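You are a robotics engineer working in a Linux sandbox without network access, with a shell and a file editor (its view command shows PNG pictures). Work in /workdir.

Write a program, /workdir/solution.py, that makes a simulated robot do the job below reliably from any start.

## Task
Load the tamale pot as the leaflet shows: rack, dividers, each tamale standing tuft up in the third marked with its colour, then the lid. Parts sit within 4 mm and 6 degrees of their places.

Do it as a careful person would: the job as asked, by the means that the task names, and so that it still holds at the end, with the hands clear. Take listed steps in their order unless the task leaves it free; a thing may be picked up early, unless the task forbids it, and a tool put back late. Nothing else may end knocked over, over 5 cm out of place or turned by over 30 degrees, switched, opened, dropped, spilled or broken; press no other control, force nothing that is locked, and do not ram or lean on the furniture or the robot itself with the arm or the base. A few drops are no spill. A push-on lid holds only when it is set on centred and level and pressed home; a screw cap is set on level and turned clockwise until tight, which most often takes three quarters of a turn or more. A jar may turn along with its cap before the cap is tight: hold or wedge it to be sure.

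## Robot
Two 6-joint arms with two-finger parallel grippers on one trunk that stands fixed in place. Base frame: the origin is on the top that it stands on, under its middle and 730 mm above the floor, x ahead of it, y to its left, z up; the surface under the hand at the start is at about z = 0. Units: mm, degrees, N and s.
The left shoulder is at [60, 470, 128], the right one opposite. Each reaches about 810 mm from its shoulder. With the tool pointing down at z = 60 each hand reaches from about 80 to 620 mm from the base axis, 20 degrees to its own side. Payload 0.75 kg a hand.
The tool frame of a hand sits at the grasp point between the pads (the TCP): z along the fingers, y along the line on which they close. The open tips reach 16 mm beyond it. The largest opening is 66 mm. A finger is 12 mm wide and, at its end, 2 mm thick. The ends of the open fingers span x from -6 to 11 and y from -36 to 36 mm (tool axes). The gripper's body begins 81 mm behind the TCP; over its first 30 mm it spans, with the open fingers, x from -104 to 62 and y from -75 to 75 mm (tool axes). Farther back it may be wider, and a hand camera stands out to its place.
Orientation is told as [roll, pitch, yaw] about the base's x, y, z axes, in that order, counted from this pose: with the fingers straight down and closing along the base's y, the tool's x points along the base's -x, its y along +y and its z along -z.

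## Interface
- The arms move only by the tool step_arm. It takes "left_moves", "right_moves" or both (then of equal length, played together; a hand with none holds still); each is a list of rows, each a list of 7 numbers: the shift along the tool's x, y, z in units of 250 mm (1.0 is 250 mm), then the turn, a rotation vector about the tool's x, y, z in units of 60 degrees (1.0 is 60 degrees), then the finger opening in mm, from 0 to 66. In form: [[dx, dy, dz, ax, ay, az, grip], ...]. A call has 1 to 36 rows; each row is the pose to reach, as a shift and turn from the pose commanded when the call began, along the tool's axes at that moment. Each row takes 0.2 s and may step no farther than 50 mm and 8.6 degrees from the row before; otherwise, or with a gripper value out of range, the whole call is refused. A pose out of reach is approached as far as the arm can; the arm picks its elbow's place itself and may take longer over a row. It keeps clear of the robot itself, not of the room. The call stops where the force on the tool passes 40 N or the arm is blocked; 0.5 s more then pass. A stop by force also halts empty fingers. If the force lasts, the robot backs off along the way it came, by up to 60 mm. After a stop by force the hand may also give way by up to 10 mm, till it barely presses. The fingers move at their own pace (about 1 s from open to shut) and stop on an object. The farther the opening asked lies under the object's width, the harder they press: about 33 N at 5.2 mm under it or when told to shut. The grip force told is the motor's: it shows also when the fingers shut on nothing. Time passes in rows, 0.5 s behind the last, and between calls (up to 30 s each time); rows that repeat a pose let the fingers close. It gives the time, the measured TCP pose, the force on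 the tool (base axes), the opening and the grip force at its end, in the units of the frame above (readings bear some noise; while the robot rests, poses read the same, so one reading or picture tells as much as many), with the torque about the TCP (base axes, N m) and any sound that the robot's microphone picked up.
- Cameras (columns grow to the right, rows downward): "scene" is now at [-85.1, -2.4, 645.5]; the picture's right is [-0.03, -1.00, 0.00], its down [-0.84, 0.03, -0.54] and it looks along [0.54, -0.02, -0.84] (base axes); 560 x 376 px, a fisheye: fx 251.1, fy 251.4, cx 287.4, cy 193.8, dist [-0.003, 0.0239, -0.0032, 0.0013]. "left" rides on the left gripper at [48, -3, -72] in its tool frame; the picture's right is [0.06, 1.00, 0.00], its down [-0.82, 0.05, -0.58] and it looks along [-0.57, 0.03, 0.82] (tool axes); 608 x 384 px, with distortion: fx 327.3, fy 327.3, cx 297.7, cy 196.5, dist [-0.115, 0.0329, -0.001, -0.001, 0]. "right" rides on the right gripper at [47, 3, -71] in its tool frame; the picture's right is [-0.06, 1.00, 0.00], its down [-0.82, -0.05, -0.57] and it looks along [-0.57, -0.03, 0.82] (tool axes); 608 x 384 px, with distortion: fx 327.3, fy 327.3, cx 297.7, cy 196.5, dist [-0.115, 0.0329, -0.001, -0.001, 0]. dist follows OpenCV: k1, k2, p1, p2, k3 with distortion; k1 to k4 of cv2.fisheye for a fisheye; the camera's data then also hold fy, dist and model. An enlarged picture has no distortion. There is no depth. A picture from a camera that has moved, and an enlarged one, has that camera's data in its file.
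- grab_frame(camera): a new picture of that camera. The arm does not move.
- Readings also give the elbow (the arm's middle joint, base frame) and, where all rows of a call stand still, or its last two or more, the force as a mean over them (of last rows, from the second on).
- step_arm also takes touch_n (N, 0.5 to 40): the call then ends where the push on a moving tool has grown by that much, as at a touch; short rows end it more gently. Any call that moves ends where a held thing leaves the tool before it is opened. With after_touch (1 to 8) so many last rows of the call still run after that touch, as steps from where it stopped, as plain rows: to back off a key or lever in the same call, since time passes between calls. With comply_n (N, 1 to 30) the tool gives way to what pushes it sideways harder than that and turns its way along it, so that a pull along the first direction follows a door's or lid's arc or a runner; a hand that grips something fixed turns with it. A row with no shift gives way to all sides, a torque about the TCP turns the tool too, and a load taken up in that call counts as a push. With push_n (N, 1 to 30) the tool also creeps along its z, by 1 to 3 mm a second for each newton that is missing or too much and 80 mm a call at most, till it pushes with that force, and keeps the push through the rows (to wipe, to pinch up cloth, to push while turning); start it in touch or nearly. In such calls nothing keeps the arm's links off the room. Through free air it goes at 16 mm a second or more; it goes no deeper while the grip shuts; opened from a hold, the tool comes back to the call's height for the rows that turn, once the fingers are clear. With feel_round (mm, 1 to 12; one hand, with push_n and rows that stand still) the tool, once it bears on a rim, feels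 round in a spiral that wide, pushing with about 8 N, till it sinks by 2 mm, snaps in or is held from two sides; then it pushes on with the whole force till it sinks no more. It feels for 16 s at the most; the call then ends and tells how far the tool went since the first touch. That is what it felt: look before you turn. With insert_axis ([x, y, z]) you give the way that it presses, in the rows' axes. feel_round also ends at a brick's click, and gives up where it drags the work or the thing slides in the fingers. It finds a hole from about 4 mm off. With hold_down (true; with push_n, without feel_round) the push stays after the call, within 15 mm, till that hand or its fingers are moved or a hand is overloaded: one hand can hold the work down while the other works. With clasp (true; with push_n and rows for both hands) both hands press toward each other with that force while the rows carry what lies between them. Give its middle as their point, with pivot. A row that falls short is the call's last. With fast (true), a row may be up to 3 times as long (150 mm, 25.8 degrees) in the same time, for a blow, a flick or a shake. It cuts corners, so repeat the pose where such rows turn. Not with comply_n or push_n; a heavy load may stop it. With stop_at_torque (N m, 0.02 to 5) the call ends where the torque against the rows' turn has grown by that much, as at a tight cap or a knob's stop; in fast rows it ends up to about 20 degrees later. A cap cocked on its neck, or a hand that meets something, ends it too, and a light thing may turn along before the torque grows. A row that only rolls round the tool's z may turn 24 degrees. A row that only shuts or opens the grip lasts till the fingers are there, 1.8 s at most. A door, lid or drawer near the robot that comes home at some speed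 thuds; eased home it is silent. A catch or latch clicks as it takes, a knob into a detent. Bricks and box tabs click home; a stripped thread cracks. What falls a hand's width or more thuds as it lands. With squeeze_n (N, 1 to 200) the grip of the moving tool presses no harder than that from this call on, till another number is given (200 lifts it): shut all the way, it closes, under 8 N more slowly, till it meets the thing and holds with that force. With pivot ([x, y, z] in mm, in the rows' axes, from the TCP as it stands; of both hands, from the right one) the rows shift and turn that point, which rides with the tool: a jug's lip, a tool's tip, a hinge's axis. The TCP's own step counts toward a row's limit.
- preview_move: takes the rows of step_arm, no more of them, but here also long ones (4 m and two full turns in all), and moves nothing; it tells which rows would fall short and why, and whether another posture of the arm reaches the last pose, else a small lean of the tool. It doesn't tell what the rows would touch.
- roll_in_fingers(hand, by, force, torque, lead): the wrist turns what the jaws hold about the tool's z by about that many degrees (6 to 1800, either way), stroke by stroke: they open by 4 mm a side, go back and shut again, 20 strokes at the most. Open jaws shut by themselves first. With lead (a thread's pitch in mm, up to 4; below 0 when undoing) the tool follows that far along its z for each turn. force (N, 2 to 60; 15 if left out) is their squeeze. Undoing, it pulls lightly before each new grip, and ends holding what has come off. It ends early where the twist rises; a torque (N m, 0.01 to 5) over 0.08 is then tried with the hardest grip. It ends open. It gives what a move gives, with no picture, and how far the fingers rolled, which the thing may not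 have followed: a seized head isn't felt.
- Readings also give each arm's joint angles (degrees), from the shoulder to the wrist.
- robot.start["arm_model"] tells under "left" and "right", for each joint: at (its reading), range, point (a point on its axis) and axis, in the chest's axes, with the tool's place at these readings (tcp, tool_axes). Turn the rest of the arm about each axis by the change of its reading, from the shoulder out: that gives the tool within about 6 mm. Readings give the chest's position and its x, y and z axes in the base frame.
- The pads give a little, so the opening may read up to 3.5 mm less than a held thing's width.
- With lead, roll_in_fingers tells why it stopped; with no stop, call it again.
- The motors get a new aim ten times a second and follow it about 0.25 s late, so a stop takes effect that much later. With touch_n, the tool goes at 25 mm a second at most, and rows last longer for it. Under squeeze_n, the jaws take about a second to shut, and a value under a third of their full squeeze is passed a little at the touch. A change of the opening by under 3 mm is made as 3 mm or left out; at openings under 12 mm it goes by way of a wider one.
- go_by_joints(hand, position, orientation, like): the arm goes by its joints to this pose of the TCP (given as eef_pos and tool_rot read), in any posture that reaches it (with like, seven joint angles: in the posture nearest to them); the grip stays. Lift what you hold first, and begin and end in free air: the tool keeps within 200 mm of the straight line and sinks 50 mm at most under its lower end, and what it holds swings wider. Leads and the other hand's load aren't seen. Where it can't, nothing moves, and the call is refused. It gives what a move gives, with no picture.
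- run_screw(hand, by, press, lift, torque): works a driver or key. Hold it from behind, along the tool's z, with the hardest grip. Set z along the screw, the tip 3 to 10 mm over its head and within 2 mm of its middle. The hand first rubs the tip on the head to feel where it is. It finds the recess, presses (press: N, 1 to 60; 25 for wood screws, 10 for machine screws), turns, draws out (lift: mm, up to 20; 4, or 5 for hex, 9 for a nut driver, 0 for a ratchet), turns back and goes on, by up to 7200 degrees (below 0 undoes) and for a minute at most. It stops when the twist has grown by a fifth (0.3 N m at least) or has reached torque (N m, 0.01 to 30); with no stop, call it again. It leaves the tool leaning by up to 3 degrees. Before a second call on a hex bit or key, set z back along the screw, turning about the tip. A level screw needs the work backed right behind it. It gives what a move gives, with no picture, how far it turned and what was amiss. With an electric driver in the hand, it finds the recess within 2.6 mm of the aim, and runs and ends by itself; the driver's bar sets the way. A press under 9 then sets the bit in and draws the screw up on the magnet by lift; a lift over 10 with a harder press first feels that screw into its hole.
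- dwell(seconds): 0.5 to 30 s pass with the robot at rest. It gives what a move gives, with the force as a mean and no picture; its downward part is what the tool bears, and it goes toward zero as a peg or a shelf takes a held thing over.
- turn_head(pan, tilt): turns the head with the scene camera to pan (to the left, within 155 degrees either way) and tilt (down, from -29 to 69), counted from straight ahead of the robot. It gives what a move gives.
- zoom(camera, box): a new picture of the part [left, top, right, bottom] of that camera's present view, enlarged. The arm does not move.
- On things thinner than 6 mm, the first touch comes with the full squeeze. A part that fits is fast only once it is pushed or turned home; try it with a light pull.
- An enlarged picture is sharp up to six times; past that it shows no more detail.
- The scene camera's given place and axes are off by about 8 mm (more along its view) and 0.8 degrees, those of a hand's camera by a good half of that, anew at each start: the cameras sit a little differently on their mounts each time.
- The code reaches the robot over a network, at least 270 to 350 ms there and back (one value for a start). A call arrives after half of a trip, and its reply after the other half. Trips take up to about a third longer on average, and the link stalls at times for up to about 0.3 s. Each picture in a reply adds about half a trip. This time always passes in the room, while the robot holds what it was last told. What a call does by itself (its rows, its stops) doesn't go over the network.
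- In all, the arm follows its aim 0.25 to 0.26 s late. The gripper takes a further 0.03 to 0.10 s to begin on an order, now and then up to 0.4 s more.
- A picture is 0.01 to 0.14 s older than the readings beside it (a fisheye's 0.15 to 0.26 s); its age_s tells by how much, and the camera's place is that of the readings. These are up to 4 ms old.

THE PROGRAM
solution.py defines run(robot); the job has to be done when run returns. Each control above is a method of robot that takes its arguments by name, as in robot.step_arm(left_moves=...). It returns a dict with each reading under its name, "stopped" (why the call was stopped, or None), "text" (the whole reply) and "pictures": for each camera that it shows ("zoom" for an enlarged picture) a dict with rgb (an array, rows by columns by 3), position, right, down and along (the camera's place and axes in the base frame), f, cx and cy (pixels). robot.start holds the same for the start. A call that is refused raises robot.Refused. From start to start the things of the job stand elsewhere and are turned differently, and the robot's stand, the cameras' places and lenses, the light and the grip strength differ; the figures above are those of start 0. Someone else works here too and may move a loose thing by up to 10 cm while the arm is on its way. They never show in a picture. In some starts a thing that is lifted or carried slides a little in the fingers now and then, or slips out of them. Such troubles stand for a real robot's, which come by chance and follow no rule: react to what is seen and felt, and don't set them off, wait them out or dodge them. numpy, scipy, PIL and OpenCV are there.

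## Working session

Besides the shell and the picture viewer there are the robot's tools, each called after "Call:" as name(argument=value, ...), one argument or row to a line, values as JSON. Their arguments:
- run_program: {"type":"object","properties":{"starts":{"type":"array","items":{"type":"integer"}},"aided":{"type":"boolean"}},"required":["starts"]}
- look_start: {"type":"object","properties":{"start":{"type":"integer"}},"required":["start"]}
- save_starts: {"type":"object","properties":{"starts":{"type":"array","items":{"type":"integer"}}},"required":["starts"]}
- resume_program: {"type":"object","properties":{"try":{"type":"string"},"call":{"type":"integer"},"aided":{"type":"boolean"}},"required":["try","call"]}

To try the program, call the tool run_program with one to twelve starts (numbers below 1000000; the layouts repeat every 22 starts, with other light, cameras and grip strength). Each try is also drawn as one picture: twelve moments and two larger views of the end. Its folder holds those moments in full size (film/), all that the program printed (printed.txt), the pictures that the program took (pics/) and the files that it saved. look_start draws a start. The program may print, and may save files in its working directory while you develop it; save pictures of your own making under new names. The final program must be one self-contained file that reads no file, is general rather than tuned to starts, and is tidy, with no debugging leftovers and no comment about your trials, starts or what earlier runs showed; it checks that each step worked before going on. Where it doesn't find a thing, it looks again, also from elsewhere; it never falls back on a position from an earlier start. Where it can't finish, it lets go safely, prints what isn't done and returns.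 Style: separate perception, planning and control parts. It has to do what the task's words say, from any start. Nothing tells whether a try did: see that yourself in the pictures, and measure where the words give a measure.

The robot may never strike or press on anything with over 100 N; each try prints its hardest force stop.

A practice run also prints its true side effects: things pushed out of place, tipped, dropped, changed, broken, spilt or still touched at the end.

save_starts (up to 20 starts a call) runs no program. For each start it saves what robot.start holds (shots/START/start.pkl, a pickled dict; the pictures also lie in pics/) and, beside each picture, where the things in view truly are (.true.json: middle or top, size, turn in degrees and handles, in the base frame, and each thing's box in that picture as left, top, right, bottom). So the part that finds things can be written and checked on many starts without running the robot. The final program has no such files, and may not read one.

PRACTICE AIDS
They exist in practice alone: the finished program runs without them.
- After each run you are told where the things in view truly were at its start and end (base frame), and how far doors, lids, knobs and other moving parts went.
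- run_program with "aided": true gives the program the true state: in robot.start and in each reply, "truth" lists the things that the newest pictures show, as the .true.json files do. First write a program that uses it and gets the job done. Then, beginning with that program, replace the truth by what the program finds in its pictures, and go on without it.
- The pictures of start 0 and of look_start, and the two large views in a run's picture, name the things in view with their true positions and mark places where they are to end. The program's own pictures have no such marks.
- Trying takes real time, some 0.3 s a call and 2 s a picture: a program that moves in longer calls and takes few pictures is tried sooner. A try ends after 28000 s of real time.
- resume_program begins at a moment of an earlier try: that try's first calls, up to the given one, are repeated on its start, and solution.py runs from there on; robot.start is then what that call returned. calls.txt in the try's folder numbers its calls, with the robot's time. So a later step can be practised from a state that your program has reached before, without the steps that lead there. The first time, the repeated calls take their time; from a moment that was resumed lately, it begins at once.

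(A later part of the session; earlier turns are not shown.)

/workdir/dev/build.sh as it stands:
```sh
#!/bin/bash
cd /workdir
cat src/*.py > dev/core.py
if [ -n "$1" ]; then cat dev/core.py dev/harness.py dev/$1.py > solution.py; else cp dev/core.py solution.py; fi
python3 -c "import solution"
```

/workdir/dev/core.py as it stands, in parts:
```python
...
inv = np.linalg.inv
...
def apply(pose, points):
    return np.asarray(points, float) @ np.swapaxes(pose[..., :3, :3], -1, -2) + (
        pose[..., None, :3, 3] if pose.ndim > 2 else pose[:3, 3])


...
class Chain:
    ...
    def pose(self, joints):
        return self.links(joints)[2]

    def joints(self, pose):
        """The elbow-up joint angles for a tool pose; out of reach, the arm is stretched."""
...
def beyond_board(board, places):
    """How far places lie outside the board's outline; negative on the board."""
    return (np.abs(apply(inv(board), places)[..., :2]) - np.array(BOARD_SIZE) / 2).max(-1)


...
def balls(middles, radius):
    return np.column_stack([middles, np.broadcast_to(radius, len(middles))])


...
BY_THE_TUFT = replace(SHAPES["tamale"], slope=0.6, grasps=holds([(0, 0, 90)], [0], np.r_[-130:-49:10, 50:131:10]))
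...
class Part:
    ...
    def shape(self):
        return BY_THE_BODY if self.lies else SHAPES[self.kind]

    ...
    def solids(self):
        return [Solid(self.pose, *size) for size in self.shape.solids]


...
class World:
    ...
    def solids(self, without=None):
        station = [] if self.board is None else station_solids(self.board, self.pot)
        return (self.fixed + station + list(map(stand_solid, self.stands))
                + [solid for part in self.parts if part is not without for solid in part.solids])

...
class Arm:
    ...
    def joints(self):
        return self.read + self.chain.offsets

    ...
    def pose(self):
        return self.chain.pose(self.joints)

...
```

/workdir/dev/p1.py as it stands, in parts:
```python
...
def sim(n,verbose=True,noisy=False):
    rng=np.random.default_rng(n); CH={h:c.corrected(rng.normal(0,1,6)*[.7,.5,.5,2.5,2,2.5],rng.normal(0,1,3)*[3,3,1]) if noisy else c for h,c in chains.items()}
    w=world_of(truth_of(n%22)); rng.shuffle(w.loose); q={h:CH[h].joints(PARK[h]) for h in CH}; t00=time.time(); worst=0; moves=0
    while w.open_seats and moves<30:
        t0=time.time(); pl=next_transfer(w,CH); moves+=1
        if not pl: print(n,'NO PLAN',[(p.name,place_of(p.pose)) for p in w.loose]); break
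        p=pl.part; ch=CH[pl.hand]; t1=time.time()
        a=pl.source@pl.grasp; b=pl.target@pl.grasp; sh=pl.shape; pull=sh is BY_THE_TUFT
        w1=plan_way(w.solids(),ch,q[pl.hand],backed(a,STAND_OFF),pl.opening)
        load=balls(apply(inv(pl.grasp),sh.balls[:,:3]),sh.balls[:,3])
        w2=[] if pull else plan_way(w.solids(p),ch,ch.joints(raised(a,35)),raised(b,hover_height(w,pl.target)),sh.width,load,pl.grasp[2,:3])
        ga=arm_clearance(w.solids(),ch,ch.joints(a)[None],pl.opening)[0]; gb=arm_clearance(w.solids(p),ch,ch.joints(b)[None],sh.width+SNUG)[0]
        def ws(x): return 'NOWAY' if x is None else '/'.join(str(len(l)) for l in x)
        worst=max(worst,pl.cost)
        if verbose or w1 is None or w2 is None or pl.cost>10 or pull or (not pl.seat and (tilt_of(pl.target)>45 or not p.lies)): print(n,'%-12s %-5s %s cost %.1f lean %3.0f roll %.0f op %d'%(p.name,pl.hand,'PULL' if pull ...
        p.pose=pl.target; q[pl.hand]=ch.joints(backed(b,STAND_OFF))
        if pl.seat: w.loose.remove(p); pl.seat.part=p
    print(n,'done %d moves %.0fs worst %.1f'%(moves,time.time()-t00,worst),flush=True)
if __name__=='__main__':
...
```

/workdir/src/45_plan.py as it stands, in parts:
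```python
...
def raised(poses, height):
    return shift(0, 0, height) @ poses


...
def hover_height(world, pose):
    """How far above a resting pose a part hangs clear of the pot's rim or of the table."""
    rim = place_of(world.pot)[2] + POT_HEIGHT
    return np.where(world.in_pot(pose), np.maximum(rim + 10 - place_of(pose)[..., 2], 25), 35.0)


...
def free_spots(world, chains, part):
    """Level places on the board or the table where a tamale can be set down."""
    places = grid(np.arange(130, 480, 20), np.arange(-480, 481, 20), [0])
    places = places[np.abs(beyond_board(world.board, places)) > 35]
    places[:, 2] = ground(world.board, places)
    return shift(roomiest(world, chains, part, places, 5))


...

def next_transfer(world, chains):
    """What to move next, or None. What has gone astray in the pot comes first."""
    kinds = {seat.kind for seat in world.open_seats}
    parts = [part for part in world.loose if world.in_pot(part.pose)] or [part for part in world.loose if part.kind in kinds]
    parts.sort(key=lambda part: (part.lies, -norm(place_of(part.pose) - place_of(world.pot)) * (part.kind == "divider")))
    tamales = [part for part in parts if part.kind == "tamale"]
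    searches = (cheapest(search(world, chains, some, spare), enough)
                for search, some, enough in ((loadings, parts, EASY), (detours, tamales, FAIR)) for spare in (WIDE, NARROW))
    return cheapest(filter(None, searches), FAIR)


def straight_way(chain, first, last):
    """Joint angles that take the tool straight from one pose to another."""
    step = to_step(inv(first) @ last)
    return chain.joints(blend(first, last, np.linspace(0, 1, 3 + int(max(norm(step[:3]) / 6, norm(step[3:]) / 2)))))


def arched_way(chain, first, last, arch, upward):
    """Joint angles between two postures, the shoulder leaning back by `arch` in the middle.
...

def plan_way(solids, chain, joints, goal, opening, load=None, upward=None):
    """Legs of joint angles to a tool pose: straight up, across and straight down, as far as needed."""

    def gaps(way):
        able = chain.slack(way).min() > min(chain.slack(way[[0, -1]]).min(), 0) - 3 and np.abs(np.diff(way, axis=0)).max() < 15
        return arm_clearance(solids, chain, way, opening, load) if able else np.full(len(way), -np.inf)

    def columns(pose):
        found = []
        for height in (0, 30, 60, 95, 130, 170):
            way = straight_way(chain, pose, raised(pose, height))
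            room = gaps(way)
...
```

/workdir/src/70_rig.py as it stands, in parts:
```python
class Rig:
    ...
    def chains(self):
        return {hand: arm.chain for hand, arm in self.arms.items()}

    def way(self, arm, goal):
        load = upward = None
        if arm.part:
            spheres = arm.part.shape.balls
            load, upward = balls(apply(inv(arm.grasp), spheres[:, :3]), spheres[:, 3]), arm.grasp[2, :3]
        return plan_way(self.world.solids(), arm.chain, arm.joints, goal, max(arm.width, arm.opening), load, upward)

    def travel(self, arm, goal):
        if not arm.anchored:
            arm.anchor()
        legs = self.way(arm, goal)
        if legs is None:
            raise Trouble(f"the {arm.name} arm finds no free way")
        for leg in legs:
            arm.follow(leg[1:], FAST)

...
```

```bash
cd /workdir; export OMP_NUM_THREADS=1; python3 - <<'E'
import re
p='src/45_plan.py'; s=open(p).read()
s=s.replace('''    places = places[np.abs(beyond_board(world.board, places)) > 35]
''','''    places = places[(np.abs(beyond_board(world.board, places)) > 35) & (np.abs(places[:, 1] - part.pose[1, 3]) < 280)]
''')
s=s.replace('''def next_transfer(world, chains):
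    """What to move next, or None. What has gone astray in the pot comes first."""
''','''def best_transfer(world, chains):
    """What is best moved next, or None. What has gone astray in the pot comes first."""
''')
s=s.replace('''def plan_way(solids, chain, joints, goal, opening, load=None, upward=None):
    """Legs of joint angles to a tool pose: straight up, across and straight down, as far as needed."""

''','''def plan_way(solids, chain, joints, goal, opening, part=None, grasp=None):
    """Legs of joint angles to a tool pose: straight up, across and straight down, as far as needed."""
    load = part and balls(apply(inv(grasp), part.shape.balls[:, :3]), part.shape.balls[:, 3])
    upward = grasp[2, :3] if part and not part.lies else None

''')
s=s.rstrip()+'''


def next_transfer(world, chains):
    """The best transfer for which there is a way to carry the part, or None."""
    for _ in range(6):
        plan = best_transfer(world, chains)
        if plan is None or plan.shape is BY_THE_TUFT:
            return plan
        chain = chains[plan.hand]
        first, last = (raised(pose, hover_height(world, pose)) @ plan.grasp for pose in (plan.source, plan.target))
        if plan_way(world.solids(plan.part), chain, chain.joints(first), last, plan.shape.width, plan.part, plan.grasp):
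            return plan
        world.failed.append(plan.source @ plan.grasp)
    return None


'''
open(p,'w').write(s)
p='src/70_rig.py'; s=open(p).read()
a=s.index('        load = upward = None'); b=s.index('    def travel')
s=s[:a]+'''        return plan_way(self.world.solids(), arm.chain, arm.joints, goal, max(arm.width, arm.opening), arm.part, arm.grasp)

'''+s[b:]
open(p,'w').write(s)
p='dev/p1.py'; s=open(p).read()
s=s.replace("sh.width,load,pl.grasp[2,:3])","sh.width,p,pl.grasp)")
s=s.replace("'done %d moves %.0fs worst %.1f'%(moves,time.time()-t00,worst)","'done %d moves %.0fs worst %.1f failed %d'%(moves,time.time()-t00,worst,len(w.failed))")
open(p,'w').write(s)
E
dev/build.sh none; cd dev; (timeout 560 python3 p1.py q 22 23 24 25 26 27 28 29 30 31 32 > /tmp/a.txt & timeout 560 python3 p1.py q 33 34 35 36 37 38 39 40 41 42 43 > /tmp/b.txt; wait); cat /tmp/a.txt /tmp/b.txt | grep -E "done|NOWAY|NO PLAN"
```

```text
22 done 17 moves 8s worst 8.7 failed 0
23 done 19 moves 10s worst 8.8 failed 0
24 done 14 moves 11s worst 8.8 failed 0
25 done 15 moves 11s worst 9.2 failed 0
26 done 15 moves 11s worst 8.8 failed 0
27 done 15 moves 9s worst 8.8 failed 0
28 done 15 moves 9s worst 8.8 failed 0
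29 done 16 moves 12s worst 8.9 failed 0
30 done 16 moves 13s worst 8.7 failed 0
31 done 15 moves 11s worst 8.8 failed 0
32 done 15 moves 10s worst 8.8 failed 0
33 done 15 moves 9s worst 9.1 failed 0
34 done 16 moves 8s worst 9.5 failed 0
35 done 18 moves 10s worst 9.6 failed 0
36 done 15 moves 7s worst 8.7 failed 0
37 done 19 moves 11s worst 8.8 failed 0
38 done 15 moves 11s worst 8.8 failed 0
39 done 18 moves 14s worst 9.4 failed 3
40 done 14 moves 11s worst 8.8 failed 0
41 done 15 moves 9s worst 8.7 failed 0
42 done 15 moves 12s worst 8.8 failed 0
43 done 16 moves 11s worst 9.1 failed 0
```

Call:
run_program(
  starts=[0,1,2,3,4,5],
  aided=true,
)

```text
start 0: the program ran to its end; ended at 842 s after 509 calls; force stops 0; side effects: none; picture: runs/015_start0/film.png
truly, at the start (base frame, mm): steaming rack middle [200.0, 234.0, 61.0], turned -173.0 degrees; divider middle [447.0, -170.0, 58.0], turned 0.0 degrees; divider middle [447.0, -240.0, 58.0], turned 0.0 degrees; divider middle [447.0, -310.0, 58.0], turned 0.0 degrees; green tamale middle [313.0, -466.0, 19.0], turned -179.0 degrees; green tamale middle [76.0, -336.0, 20.0], turned 90.0 degrees; green tamale middle [309.0, -312.0, 59.0], turned -20.0 degrees; red tamale middle [122.0, -119.0, 50.0], turned -177.0 degrees; red tamale middle [477.0, -85.0, 59.0], turned 92.0 degrees; red tamale middle [474.0, -378.0, 59.0], turned 99.0 degrees; pink tamale middle [61.0, -251.0, 50.0], turned 36.0 degrees; pink tamale middle [263.0, -248.0, 59.0], turned -169.0 degrees; pink tamale middle [342.0, -242.0, 59.0], turned -74.0 degrees; tamale pot lid middle [485.0, 336.0, 31.0], turned 13.0 degrees; milk fudge middle [230.0, 701.0, 9.0], turned 176.0 degrees
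truly, at the end (base frame, mm): tamale pot lid middle [331.0, -2.0, 166.0], turned -27.0 degrees; milk fudge middle [230.0, 701.0, 9.0], turned 176.0 degrees; coconut bar middle [90.0, 691.0, 9.0], turned -175.0 degrees; pink gift box right inner wall middle [120.0, 768.0, 1.0], turned to 0.0 degrees (shut 90.0, open 0.0); pink gift box right lid wing middle [280.0, 839.0, 1.0], turned to 0.0 degrees (shut 90.0, open 0.0); pink gift box right back ear middle [198.0, 829.0, 1.0], turned to 0.0 degrees (shut 90.0, open 0.0)
truly, parts that move: pink gift box right inner wall turns from 90 (shut) to 0 (open) degrees: 0 at the start, 0 to 0 on the way, 0 at the end; pink gift box right lid wing turns from 90 (shut) to 0 (open) degrees: 0 at the start, 0 to 0 on the way, 0 at the end; pink gift box right back ear turns from 90 (shut) to 0 (open) degrees: 0 at the start, 0 to 0 on the way, 0 at the end
Done: the pot is loaded and the lid is on.

start 1: the program ran to its end; ended at 1853 s after 1137 calls; force stops 0; side effects: none; picture: runs/015_start1/film.png
truly, at the start (base frame, mm): steaming rack middle [249.0, 213.0, 63.0], turned -90.0 degrees; divider middle [447.0, -170.0, 58.0], turned 0.0 degrees; divider middle [447.0, -240.0, 58.0], turned 0.0 degrees; divider middle [447.0, -310.0, 58.0], turned 0.0 degrees; green tamale middle [193.0, 55.0, 59.0], turned 25.0 degrees; green tamale middle [85.0, -97.0, 20.0], turned -89.0 degrees; green tamale middle [202.0, -473.0, 19.0], turned 0.0 degrees; red tamale middle [271.0, -179.0, 59.0], turned -20.0 degrees; red tamale middle [484.0, 81.0, 59.0], turned -4.0 degrees; red tamale middle [440.0, -376.0, 59.0], turned -53.0 degrees; pink tamale middle [64.0, -185.0, 50.0], turned -97.0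 degrees; pink tamale middle [257.0, -335.0, 59.0], turned 145.0 degrees; pink tamale middle [599.0, -337.0, 19.0], turned 94.0 degrees; tamale pot lid middle [420.0, 290.0, 31.0], turned -90.0 degrees; milk fudge middle [230.0, 701.0, 9.0], turned 176.0 degrees
truly, at the end (base frame, mm): tamale pot lid middle [332.0, -2.0, 166.0], turned -120.0 degrees; milk fudge middle [230.0, 701.0, 9.0], turned 176.0 degrees; coconut bar middle [90.0, 691.0, 9.0], turned -175.0 degrees; pink gift box right inner wall middle [120.0, 768.0, 1.0], turned to 0.0 degrees (shut 90.0, open 0.0); pink gift box right lid wing middle [280.0, 839.0, 1.0], turned to 0.0 degrees (shut 90.0, open 0.0); pink gift box right back ear middle [198.0, 829.0, 1.0], turned to 0.0 degrees (shut 90.0, open 0.0)
truly, parts that move: pink gift box right inner wall turns from 90 (shut) to 0 (open) degrees: 0 at the start, 0 to 0 on the way, 0 at the end; pink gift box right lid wing turns from 90 (shut) to 0 (open) degrees: 0 at the start, 0 to 0 on the way, 0 at the end; pink gift box right back ear turns from 90 (shut) to 0 (open) degrees: 0 at the start, 0 to 0 on the way, 0 at the end
Setback: the pink tamale does not sit in the fingers as it should
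Setback: the pink tamale does not sit in the fingers as it should
Setback: the pink tamale does not sit in the fingers as it should
Setback: the pink tamale does not sit in the fingers as it should
Setback: the pink tamale does not sit in the fingers as it should
Setback: the pink tamale does not sit in the fingers as it should
Setback: the pink tamale does not sit in the fingers as it should
Setback: the pink tamale does not sit in the fingers as it should
Setback: the pink tamale does not sit in the fingers as it should
Setback: the pink tamale does not sit in the fingers as it should
Setback: the green tamale does not sit in the fingers as it should
Done: the pot is loaded and the lid is on.

start 2: the program ran to its end; ended at 762 s after 474 calls; force stops 0; side effects: none; picture: runs/015_start2/film.png
truly, at the start (base frame, mm): steaming rack middle [249.0, 213.0, 63.0], turned -90.0 degrees; divider middle [447.0, -170.0, 58.0], turned 0.0 degrees; divider middle [447.0, -240.0, 58.0], turned 0.0 degrees; divider middle [447.0, -310.0, 58.0], turned 0.0 degrees; green tamale middle [265.0, -270.0, 59.0], turned -34.0 degrees; green tamale middle [304.0, -388.0, 59.0], turned -150.0 degrees; green tamale middle [-2.0, -226.0, 50.0], turned -42.0 degrees; red tamale middle [168.0, -236.0, 59.0], turned 78.0 degrees; red tamale middle [365.0, -178.0, 59.0], turned 155.0 degrees; red tamale middle [425.0, -412.0, 50.0], turned 128.0 degrees; pink tamale middle [62.0, -107.0, 50.0], turned -156.0 degrees; pink tamale middle [102.0, 15.0, 50.0], turned 172.0 degrees; pink tamale middle [342.0, -242.0, 59.0], turned -74.0 degrees; tamale pot lid middle [420.0, 290.0, 31.0], turned -90.0 degrees; milk fudge middle [230.0, 701.0, 9.0], turned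 176.0 degrees; coconut bar middle [90.0, 691.0, 9.0], turned -175.0 degrees
truly, at the end (base frame, mm): tamale pot lid middle [334.0, -2.0, 166.0], turned -120.0 degrees; milk fudge middle [230.0, 701.0, 9.0], turned 176.0 degrees; coconut bar middle [90.0, 691.0, 9.0], turned -175.0 degrees; pink gift box right inner wall middle [120.0, 768.0, 1.0], turned to 0.0 degrees (shut 90.0, open 0.0); pink gift box right lid wing middle [280.0, 839.0, 1.0], turned to 0.0 degrees (shut 90.0, open 0.0); pink gift box right back ear middle [198.0, 829.0, 1.0], turned to 0.0 degrees (shut 90.0, open 0.0)
truly, parts that move: pink gift box right inner wall turns from 90 (shut) to 0 (open) degrees: 0 at the start, 0 to 0 on the way, 0 at the end; pink gift box right lid wing turns from 90 (shut) to 0 (open) degrees: 0 at the start, 0 to 0 on the way, 0 at the end; pink gift box right back ear turns from 90 (shut) to 0 (open) degrees: 0 at the start, 0 to 0 on the way, 0 at the end
Done: the pot is loaded and the lid is on.

start 3: the program ran to its end; ended at 1299 s after 797 calls; force stops 0; side effects: none; picture: runs/015_start3/film.png
truly, at the start (base frame, mm): steaming rack middle [198.0, 280.0, 61.0], turned 177.0 degrees; divider middle [447.0, -170.0, 58.0], turned 0.0 degrees; divider middle [447.0, -240.0, 58.0], turned 0.0 degrees; divider middle [447.0, -310.0, 58.0], turned 0.0 degrees; green tamale middle [79.0, -55.0, 19.0], turned 89.0 degrees; green tamale middle [160.0, 45.0, 59.0], turned -142.0 degrees; green tamale middle [81.0, -162.0, 50.0], turned -66.0 degrees; red tamale middle [249.0, -376.0, 59.0], turned 91.0 degrees; red tamale middle [478.0, -118.0, 59.0], turned -14.0 degrees; red tamale middle [359.0, -252.0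, 59.0], turned -100.0 degrees; pink tamale middle [176.0, -256.0, 59.0], turned 154.0 degrees; pink tamale middle [260.0, -263.0, 59.0], turned -62.0 degrees; pink tamale middle [458.0, -372.0, 59.0], turned -180.0 degrees; tamale pot lid middle [498.0, 351.0, 31.0], turned 0.0 degrees; milk fudge middle [230.0, 701.0, 9.0], turned 176.0 degrees; coconut bar middle [90.0, 691.0, 9.0], turned -175.0 degrees
truly, at the end (base frame, mm): steaming rack middle [332.0, -3.0, 67.0], turned 150.0 degrees; divider middle [307.0, -43.0, 88.0], turned 60.0 degrees; divider middle [310.0, 38.0, 88.0], turned 120.0 degrees; divider middle [378.0, -2.0, 88.0], turned 0.0 degrees; green tamale middle [79.0, -55.0, 19.0], turned 87.0 degrees; green tamale middle [390.0, -29.0, 89.0], turned 159.0 degrees; green tamale middle [324.0, -70.0, 89.0], turned -76.0 degrees; red tamale middle [324.0, 66.0, 89.0], turned 143.0 degrees; red tamale middle [391.0, 24.0, 89.0], turned -4.0 degrees; red tamale middle [351.0, 31.0, 89.0], turned -72.0 degrees; pink tamale middle [278.0, -41.0, 89.0], turned 134.0 degrees; pink tamale middle [278.0, 37.0, 89.0], turned -2.0 degrees; pink tamale middle [292.0, 0.0, 89.0], turned -139.0 degrees; tamale pot lid middle [498.0, 351.0, 31.0], turned 0.0 degrees; milk fudge middle [230.0, 701.0, 9.0], turned 176.0 degrees; coconut bar middle [90.0, 691.0, 9.0], turned -175.0 degrees
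Setback: the right arm did not get through: out of reach
Setback: the right arm did not get through: out of reach
Setback: the right arm did not get through: out of reach
Setback: the right arm did not get through: out of reach
Setback: the right arm did not get through: out of reach
Setback: the right arm did not get through: out of reach
Setback: the right arm did not get through: out of reach
Setback: the right arm did not get through: out of reach
Setback: the right arm did not get through: out of reach
Setback: the right arm did not get through: out of reach
Setback: the right arm did not get through: out of reach
Setback: the right arm did not get through: out of reach
Not done, not in place: green tamale, lid

start 4: the program ran to its end; ended at 721 s after 436 calls; force stops 0; side effects: none; picture: runs/015_start4/film.png
truly, at the start (base frame, mm): steaming rack middle [198.0, 292.0, 61.0], turned -78.0 degrees; divider middle [447.0, -170.0, 58.0], turned 0.0 degrees; divider middle [447.0, -240.0, 58.0], turned 0.0 degrees; divider middle [447.0, -310.0, 58.0], turned 0.0 degrees; green tamale middle [205.0, -118.0, 59.0], turned -3.0 degrees; green tamale middle [202.0, -378.0, 59.0], turned 140.0 degrees; green tamale middle [266.0, -218.0, 59.0], turned 35.0 degrees; red tamale middle [127.0, 35.0, 50.0], turned -12.0 degrees; red tamale middle [342.0, -172.0, 59.0], turned 98.0 degrees; red tamale middle [347.0, -366.0, 59.0], turned -30.0 degrees; pink tamale middle [163.0, -286.0, 59.0], turned -88.0 degrees; pink tamale middle [84.0, -191.0, 19.0], turned -92.0 degrees; pink tamale middle [315.0, -288.0, 59.0], turned -34.0 degrees; tamale pot lid middle [420.0, 290.0, 31.0], turned -90.0 degrees; milk fudge middle [230.0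, 701.0, 9.0], turned 176.0 degrees; tamale pot middle [332.0, -2.0, 80.0], turned -90.0 degrees
truly, at the end (base frame, mm): tamale pot lid middle [333.0, -3.0, 166.0], turned -129.0 degrees; milk fudge middle [230.0, 701.0, 9.0], turned 176.0 degrees; coconut bar middle [90.0, 691.0, 9.0], turned -175.0 degrees; pink gift box right inner wall middle [120.0, 768.0, 1.0], turned to 0.0 degrees (shut 90.0, open 0.0); pink gift box right lid wing middle [280.0, 839.0, 1.0], turned to 0.0 degrees (shut 90.0, open 0.0); pink gift box right back ear middle [198.0, 829.0, 1.0], turned to 0.0 degrees (shut 90.0, open 0.0)
truly, parts that move: pink gift box right inner wall turns from 90 (shut) to 0 (open) degrees: 0 at the start, 0 to 0 on the way, 0 at the end; pink gift box right lid wing turns from 90 (shut) to 0 (open) degrees: 0 at the start, 0 to 0 on the way, 0 at the end; pink gift box right back ear turns from 90 (shut) to 0 (open) degrees: 0 at the start, 0 to 0 on the way, 0 at the end
Done: the pot is loaded and the lid is on.

start 5: the program ran to its end; ended at 689 s after 432 calls; force stops 0; side effects: none; picture: runs/015_start5/film.png
truly, at the start (base frame, mm): steaming rack middle [181.0, 281.0, 61.0], turned 154.0 degrees; divider middle [447.0, -170.0, 58.0], turned 0.0 degrees; divider middle [447.0, -240.0, 58.0], turned 0.0 degrees; divider middle [447.0, -310.0, 58.0], turned 0.0 degrees; green tamale middle [116.0, -7.0, 50.0], turned -61.0 degrees; green tamale middle [15.0, -159.0, 50.0], turned 105.0 degrees; green tamale middle [230.0, -467.0, 19.0], turned -179.0 degrees; red tamale middle [67.0, -75.0, 50.0], turned 99.0 degrees; red tamale middle [342.0, -172.0, 59.0], turned 98.0 degrees; red tamale middle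 [502.0, -361.0, 59.0], turned 34.0 degrees; pink tamale middle [218.0, -292.0, 59.0], turned 119.0 degrees; pink tamale middle [200.0, -224.0, 59.0], turned -121.0 degrees; pink tamale middle [329.0, -337.0, 59.0], turned -87.0 degrees; tamale pot lid middle [465.0, 363.0, 31.0], turned -28.0 degrees; milk fudge middle [230.0, 701.0, 9.0], turned 176.0 degrees; coconut bar middle [90.0, 691.0, 9.0], turned -175.0 degrees
truly, at the end (base frame, mm): tamale pot lid middle [333.0, -2.0, 166.0], turned -78.0 degrees; milk fudge middle [230.0, 701.0, 9.0], turned 176.0 degrees; coconut bar middle [90.0, 691.0, 9.0], turned -175.0 degrees; pink gift box right inner wall middle [120.0, 768.0, 1.0], turned to 0.0 degrees (shut 90.0, open 0.0); pink gift box right lid wing middle [280.0, 839.0, 1.0], turned to 0.0 degrees (shut 90.0, open 0.0); pink gift box right back ear middle [198.0, 829.0, 1.0], turned to 0.0 degrees (shut 90.0, open 0.0)
truly, parts that move: pink gift box right inner wall turns from 90 (shut) to 0 (open) degrees: 0 at the start, 0 to 0 on the way, 0 at the end; pink gift box right lid wing turns from 90 (shut) to 0 (open) degrees: 0 at the start, 0 to 0 on the way, 0 at the end; pink gift box right back ear turns from 90 (shut) to 0 (open) degrees: 0 at the start, 0 to 0 on the way, 0 at the end
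Done: the pot is loaded and the lid is on.
```

```bash
cd /workdir; grep -v "straight\|travel" runs/015_start3/debug.txt | grep -n -A22 "TAKE green tamale" | tail -n +30 | head -90 | cut -c1-220
```

```text
112-#271 437s   fit75 measure_load2 pink tamale 104 0.57 x1 d [-0.7 -0.2  3.3 -0.7  0.3 -0. ] true [278. -44. 219.] err [ 1.2  0.3 -2.1] tilt 1.0/1
113-#271 437s   fit76 measure_load1 pink tamale 41 0.55 x1 d [ 0.3  0.4 -2.3 -0.3  1.7 -0. ] true [278. -44. 219.] err [ 1.2  0.7 -4.4] tilt 2.3/1
114-#273 440s   fit77 has_slid1 pink tamale 42 0.56 x1 d [ 0.3  0.2 -3.  -0.2  1.3  0. ] true [278. -42. 209.] err [ 1.   0.2 -4.5] tilt 1.5/0
115-#275 443s   fit78 has_slid1 pink tamale 37 0.55 x1 d [-0.1 -0.1 -0.2  1.5  1.1  0. ] true [278. -43. 159.] err [ 0.8  0.2 -1.5] tilt 1.9/1
116-#280 449s   fit79 has_slid1 pink tamale 19 0.59 x10 d [-4.9  0.7 -4.8  1.6 12.5 -0.1] true [278. -43. 122.] err [-3.3 -1.9 -5.8] tilt 12.7/0
117-#280 449s RETRY
--
174:#397 634s TAKE green tamale right PULL cost 10.9 lean 130 [134. -59.  19.] -> [  84. -146.   19.]
175-#400 640s   pot v163 158 0.99 [-0.1 -0.3 -0. ]
176-#401 640s   fit118 take green tamale 77 0.84 x1 d [-2.9  2.   0.9  0.3  0.3 -0. ] true [ 79. -55.  19.] err [-0.8  2.6 -2. ] tilt 89.3/90
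177-#403 644s   fit119 take green tamale 74 0.82 x1 d [-0.4  0.1  0.2  0.1 -0.5  0. ] true [ 79. -55.  19.] err [-1.   2.8 -2.3] tilt 89.8/90
178-   [call 404: right hand out of reach, approached as far as the arm can: row 3 (row 3: the arm would meet the robot's body; short by 6.0 mm and 0.0 degrees)]
179-#405 647s   grip 45 {} width 45.2 force 0.1
180-#406 649s !! Setback: the right arm did not get through: out of reach
181-#411 656s   pot v167 158 0.99 [-0.2 -0.4 -0. ]
182-#417 672s   fit120 examine divider 83 0.85 x1 d [-2.3  0.7  0.9  0.2  0.1  0.2] true [378.  -2.  88.] err [-1.5  0.3 -0.6] tilt 0.2/0 dyaw 0.1
183-#417 672s   fit121 examine divider 70 0.84 x1 d [-1.   0.8  0.5  1.8 -0.3 -0.1] true [310.  38.  88.] err [-1.9 -1.  -1. ] tilt 1.8/0 dyaw -0.1
184-#417 672s   fit122 examine divider 87 0.94 x1 d [ 0.4 -0.8  1.1 -0.2  0.5 -0. ] true [307. -43.  88.] err [ 0.4 -0.  -0.4] tilt 0.6/0 dyaw -0.1
185-#417 672s   fit123 examine pink tamale 124 0.71 x1 d [-1.  -1.   0.8 -0.1  0.4  0. ] true [278.  37.  89.] err [-0.1 -0.5 -0.7] tilt 0.4/0
186-#417 672s   fit124 examine pink tamale 80 0.62 x1 d [-0.9  1.2  1.   0.   0.1 -0. ] true [278. -41.  89.] err [-0.  -0.  -0.5] tilt 0.1/0
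187-#417 672s   fit125 examine pink tamale 144 0.65 x1 d [-0.4  1.9  1.   0.5 -0.5  0. ] true [292.   0.  89.] err [-0.1 -0.5 -0.5] tilt 0.7/0
188-#417 672s   fit126 examine red tamale 131 0.66 x1 d [-2.5  0.1  1.2  0.   0.4 -0. ] true [391.  24.  89.] err [-0.7 -0.3 -0.2] tilt 0.4/0
189-#417 672s   fit127 examine red tamale 138 0.75 x1 d [-0.   2.7  0.8  0.4  0.6  0. ] true [324.  66.  89.] err [-0.3  0.1 -0.7] tilt 0.7/0
190-#417 672s   fit128 examine red tamale 163 0.74 x1 d [-1.  -1.5  0.9 -0.4  0.1 -0. ] true [351.  31.  89.] err [-0.5 -0.7 -0.6] tilt 0.4/0
191-#417 672s   fit129 examine green tamale 93 0.66 x1 d [-0.2 -1.   1.3  0.9  0.9 -0. ] true [324. -70.  89.] err [-0.5  0.8 -0.2] tilt 1.3/0
192-#417 672s   fit130 examine green tamale 235 0.78 x1 d [-3.7 -1.4  1.3  0.1  0.  -0. ] true [390. -29.  89.] err [-0.8 -0.7 -0.2] tilt 0.1/0
193-#417 672s INSPECTED xxxxxxxxxxx... ['green tamale']
194-#431 681s   fit131 confirm lid 76 0.94 x1 d [ 7.1  4.1  1.1  0.2 -0.3 -0. ] true [498. 351.  31.] err [-2.5 -1.5  0.6] tilt 0.4/0
195-#431 681s SURVEY green tamale [389 -30  89]; lid [495 349  32]; green tamale [ 79 -55  19] lies MISSING -
196:#431 681s TAKE green tamale right  cost 7.8 lean 35 [394. -33.  39.] -> [398. -31.  38.]
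197-#433 695s   pot v184 110 0.69 [-0.1 -0.2 -0. ]
198-#434 695s   fit132 take green tamale 57 0.81 x1 d [-1.  -0.4  0.5 -0.1 -1.1 -0. ] true [390. -29.  89.] err [-1.7 -1.5  0.3] tilt 1.2/0
199-#436 698s   fit133 take green tamale 53 0.67 x1 d [ 1.2  0.1 -0.5  0.5 -0.4 -0. ] true [390. -29.  89.] err [-0.6 -1.  -0.1] tilt 1.6/0
200-#440 705s   grip 0 {'squeeze_n': 6} width 19.6 force 4.5
201-#445 711s   fit134 measure_load2 green tamale 113 0.69 x1 d [ 3.4  0.2 -5.  -1.   1.9 -0. ] true [391. -27. 212.] err [ 3.8 -0.  -3.9] tilt 2.3/2
202-#445 711s   fit135 measure_load1 green tamale 38 0.72 x1 d [-0.2 -0.1  0.  -0.4  1.   0. ] true [391. -27. 212.] err [ 3.7 -0.2 -3.9] tilt 3.3/2
203-#448 715s   fit136 has_slid1 green tamale 38 0.76 x1 d [ 0.3 -0.1  0.9 -0.9  0.9 -0. ] true [389. -28. 212.] err [ 4.6  0.3 -4.4] tilt 1.8/0
204-#450 718s   fit137 has_slid1 green tamale 36 0.71 x1 d [-1.1  0.1  1.6 -0.7  0.1 -0. ] true [389. -28. 165.] err [ 2.6 -0.6 -3.3] tilt 0.9/0
205-#452 721s   fit138 has_slid1 green tamale 41 0.79 x1 d [-0.   0.3  1.2 -0.5 -0.4  0. ] true [389. -28. 128.] err [ 3.2  0.1 -3.3] tilt 0.6/0
206-#454 725s   grip 29 {} width 28.6 force 0.0
207-#457 728s   fit139 check green tamale 59 0.92 x1 d [-4.1 -0.1  1.6  0.1 -0.7  0. ] true [390. -29.  89.] err [-0.9 -0.6  0.1] tilt 0.7/0
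208:#457 728s TAKE green tamale right PULL cost 11.6 lean 110 [134. -59.  19.] -> [  84. -146.   19.]
209-#459 732s   pot v193 157 0.98 [-0.1 -0.3 -0. ]
210-#460 732s   fit140 take green tamale 79 0.88 x1 d [-3.9  2.6  0.3  0.7 -0.4 -0. ] true [ 79. -55.  19.] err [-0.3  3.  -3.3] tilt 90.0/90
211-#462 735s   fit141 take green tamale 71 0.83 x1 d [ 1.1 -0.4 -0.5 -0.1 -1.4  0. ] true [ 79. -55.  19.] err [ 0.2  2.4 -2.3] tilt 91.3/90
212-   [call 463: right hand out of reach, approached as far as the arm can: row 2 (row 2: the arm would meet the robot's body; short by 9.0 mm and 1.0 degrees)]
213-#464 739s   grip 35 {} width 34.6 force 0.0
214-#465 741s !! Setback: the right arm did not get through: out of reach
215-#469 746s   pot v197 157 0.98 [-0.2 -0.4 -0. ]
216-#475 762s   fit142 examine divider 87 0.88 x1 d [-0.7  0.8  0.3  0.   0.   0.2] true [378.  -2.  88.] err [ 0.1  0.4 -1.2] tilt 0.0/0 dyaw 0.1
217-#475 762s   fit143 examine divider 72 0.85 x1 d [-1.2 -0.6  0.4  0.1 -0.2 -0.2] true [310.  38.  88.] err [-0.5 -0.4 -1.1] tilt 0.2/0 dyaw -0.2
218-#475 762s   fit144 examine divider 81 0.87 x1 d [ 0.3 -0.8  1.1 -0.1  0.4  0.1] true [307. -43.  88.] err [ 0.5  0.1 -0.4] tilt 0.5/0 dyaw 0.1
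219-#475 762s   fit145 examine pink tamale 116 0.69 x1 d [-0.9 -0.9  0.8  0.2  0.2  0. ] true [278.  37.  89.] err [-0.  -0.3 -0.7] tilt 0.3/0
220-#475 762s   fit146 examine pink tamale 82 0.60 x1 d [-0.8  1.   0.9 -0.3  0.1 -0. ] true [278. -41.  89.] err [ 0.1 -0.3 -0.5] tilt 0.4/0
221-#475 762s   fit147 examine pink tamale 139 0.63 x1 d [-0.4  1.8  0.8  0.3 -0.5  0. ] true [292.   0.  89.] err [-0.1 -0.5 -0.7] tilt 0.6/0
222-#475 762s   fit148 examine red tamale 138 0.73 x1 d [-2.7 -0.   0.7 -0.2  1.   0. ] true [391.  24.  89.] err [-0.9 -0.5 -0.8] tilt 1.0/0
223-#475 762s   fit149 examine red tamale 123 0.75 x1 d [ 0.1  2.8 -0.   0.   0.7  0. ] true [324.  66.  89.] err [-0.2  0.2 -1.5] tilt 0.7/0
224-#475 762s   fit150 examine red tamale 172 0.78 x1 d [-1.1 -1.5  1.  -0.4 -0.  -0. ] true [351.  31.  89.] err [-0.5 -0.7 -0.5] tilt 0.4/0
225-#475 762s   fit151 examine green tamale 90 0.67 x1 d [ 0.1 -1.1  1.   0.6  0.6 -0. ] true [324. -70.  89.] err [-0.1  0.7 -0.5] tilt 0.9/0
226-#475 762s   fit152 examine green tamale 235 0.78 x1 d [-3.2 -0.6  1.   0.2  0.1 -0. ] true [390. -29.  89.] err [-0.3  0.1 -0.5] tilt 0.2/0
227-#475 762s INSPECTED xxxxxxxxxxxx.. []
228-#489 770s   fit153 confirm lid 75 0.93 x1 d [ 7.   4.1  1.1  0.2 -0.3 -0. ] true [498. 351.  31.] err [-2.5 -1.6  0.6] tilt 0.4/0
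229-#489 770s SURVEY lid [495 349  32]; green tamale [ 79 -55  19] lies MISSING -
230:#489 770s TAKE green tamale right PULL cost 11.9 lean 80 [134. -59.  19.] -> [  84. -146.   19.]
231-#491 787s   pot v214 160 1.00 [-0.1 -0.3 -0. ]
232-#492 787s   fit154 take green tamale 41 0.95 x1 d [ 3.9 -2.9  1.  -0.1  0.8 -0. ] true [ 79. -55.  19.] err [-1.   4.2 -1.9] tilt 90.2/90
233-#494 791s   fit155 take green tamale 41 0.95 x1 d [ 0.4  0.4  0.4 -0.1  0.6 -0. ] true [ 79. -55.  19.] err [-1.4  4.1 -2.4] tilt 90.8/90
234-   [call 495: right hand out of reach, approached as far as the arm can: row 4 (row 4: the arm would meet the robot's body; short by 6.0 mm and 0.0 degrees)]
235-#496 795s   grip 45 {} width 44.0 force 0.2
236-#497 797s !! Setback: the right arm did not get through: out of reach
237-#501 804s   pot v218 158 0.99 [-0.2 -0.4 -0. ]
238-#507 819s   fit156 examine divider 88 0.90 x1 d [-0.8  0.7  0.5 -0.   0.5  0.2] true [378.  -2.  88.] err [ 0.   0.4 -1. ] tilt 0.5/0 dyaw 0.2
239-#507 819s   fit157 examine divider 75 0.88 x1 d [-1.4 -0.7 -0.   0.3 -0.2 -0.1] true [310.  38.  88.] err [-0.4 -0.5 -1.5] tilt 0.4/0 dyaw -0.2
240-#507 819s   fit158 examine divider 83 0.89 x1 d [ 0.2 -0.8  1.1 -0.2  0.6 -0. ] true [307. -43.  88.] err [ 0.5  0.1 -0.4] tilt 0.6/0 dyaw -0.1
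241-#507 819s   fit159 examine pink tamale 124 0.72 x1 d [-1.  -1.   0.6 -0.2  0.3  0. ] true [278.  37.  89.] err [-0.1 -0.5 -0.9] tilt 0.3/0
242-#507 819s   fit160 examine pink tamale 86 0.59 x1 d [-0.6  0.8  1.  -0.5 -0.   0. ] true [278. -41.  89.] err [ 0.2 -0.4 -0.4] tilt 0.5/0
243-#507 819s   fit161 examine pink tamale 140 0.62 x1 d [-0.6  2.   0.9  0.4 -0.4  0. ] true [292.   0.  89.] err [-0.3 -0.4 -0.6] tilt 0.6/0
244-#507 819s   fit162 examine red tamale 144 0.72 x1 d [-2.4  0.2  1.1  0.1  0.2 -0. ] true [391.  24.  89.] err [-0.6 -0.3 -0.3] tilt 0.3/0
245-#507 819s   fit163 examine red tamale 132 0.73 x1 d [ 0.3  2.7  0.6 -0.   0.1  0. ] true [324.  66.  89.] err [ 0.   0.2 -0.9] tilt 0.1/0
246-#507 819s   fit164 examine red tamale 173 0.79 x1 d [-1.  -1.4  0.9 -0.3 -0.1 -0. ] true [351.  31.  89.] err [-0.4 -0.6 -0.5] tilt 0.3/0
247-#507 819s   fit165 examine green tamale 94 0.70 x1 d [-0.  -1.   1.2  0.8  0.7 -0. ] true [324. -70.  89.] err [-0.3  0.8 -0.3] tilt 1.1/0
248-#507 819s   fit166 examine green tamale 238 0.80 x1 d [-3.4 -0.5  1.3  0.3 -0.   0. ] true [390. -29.  89.] err [-0.5  0.2 -0.2] tilt 0.3/0
249-#507 819s INSPECTED xxxxxxxxxxxx.. []
250-#521 828s   fit167 confirm lid 76 0.95 x1 d [ 7.1  4.1  1.1  0.2 -0.3 -0. ] true [498. 351.  31.] err [-2.5 -1.5  0.6] tilt 0.4/0
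251-#521 828s SURVEY lid [496 349  32]; green tamale [ 79 -55  19] lies MISSING -
252:#521 828s TAKE green tamale right PULL cost 11.9 lean 120 [134. -61.  19.] -> [  84. -147.   19.]
253-#524 844s   pot v235 157 0.98 [-0.1 -0.3 -0. ]
254-#525 844s   fit168 take green tamale 80 0.87 x1 d [-2.3  2.3  0.8  0.1 -1.9  0. ] true [ 79. -55.  19.] err [-0.6  2.5 -2.3] tilt 91.5/90
255-#527 848s   fit169 take green tamale 80 0.87 x1 d [ 0.3 -0.1 -0.5 -0.  -0.7  0. ] true [ 79. -55.  19.] err [-0.2  2.4 -2. ] tilt 92.2/90
256-   [call 528: right hand out of reach, approached as far as the arm can: row 2 (row 2: the arm would meet the robot's body; short by 10.0 mm and 0.0 degrees)]
```

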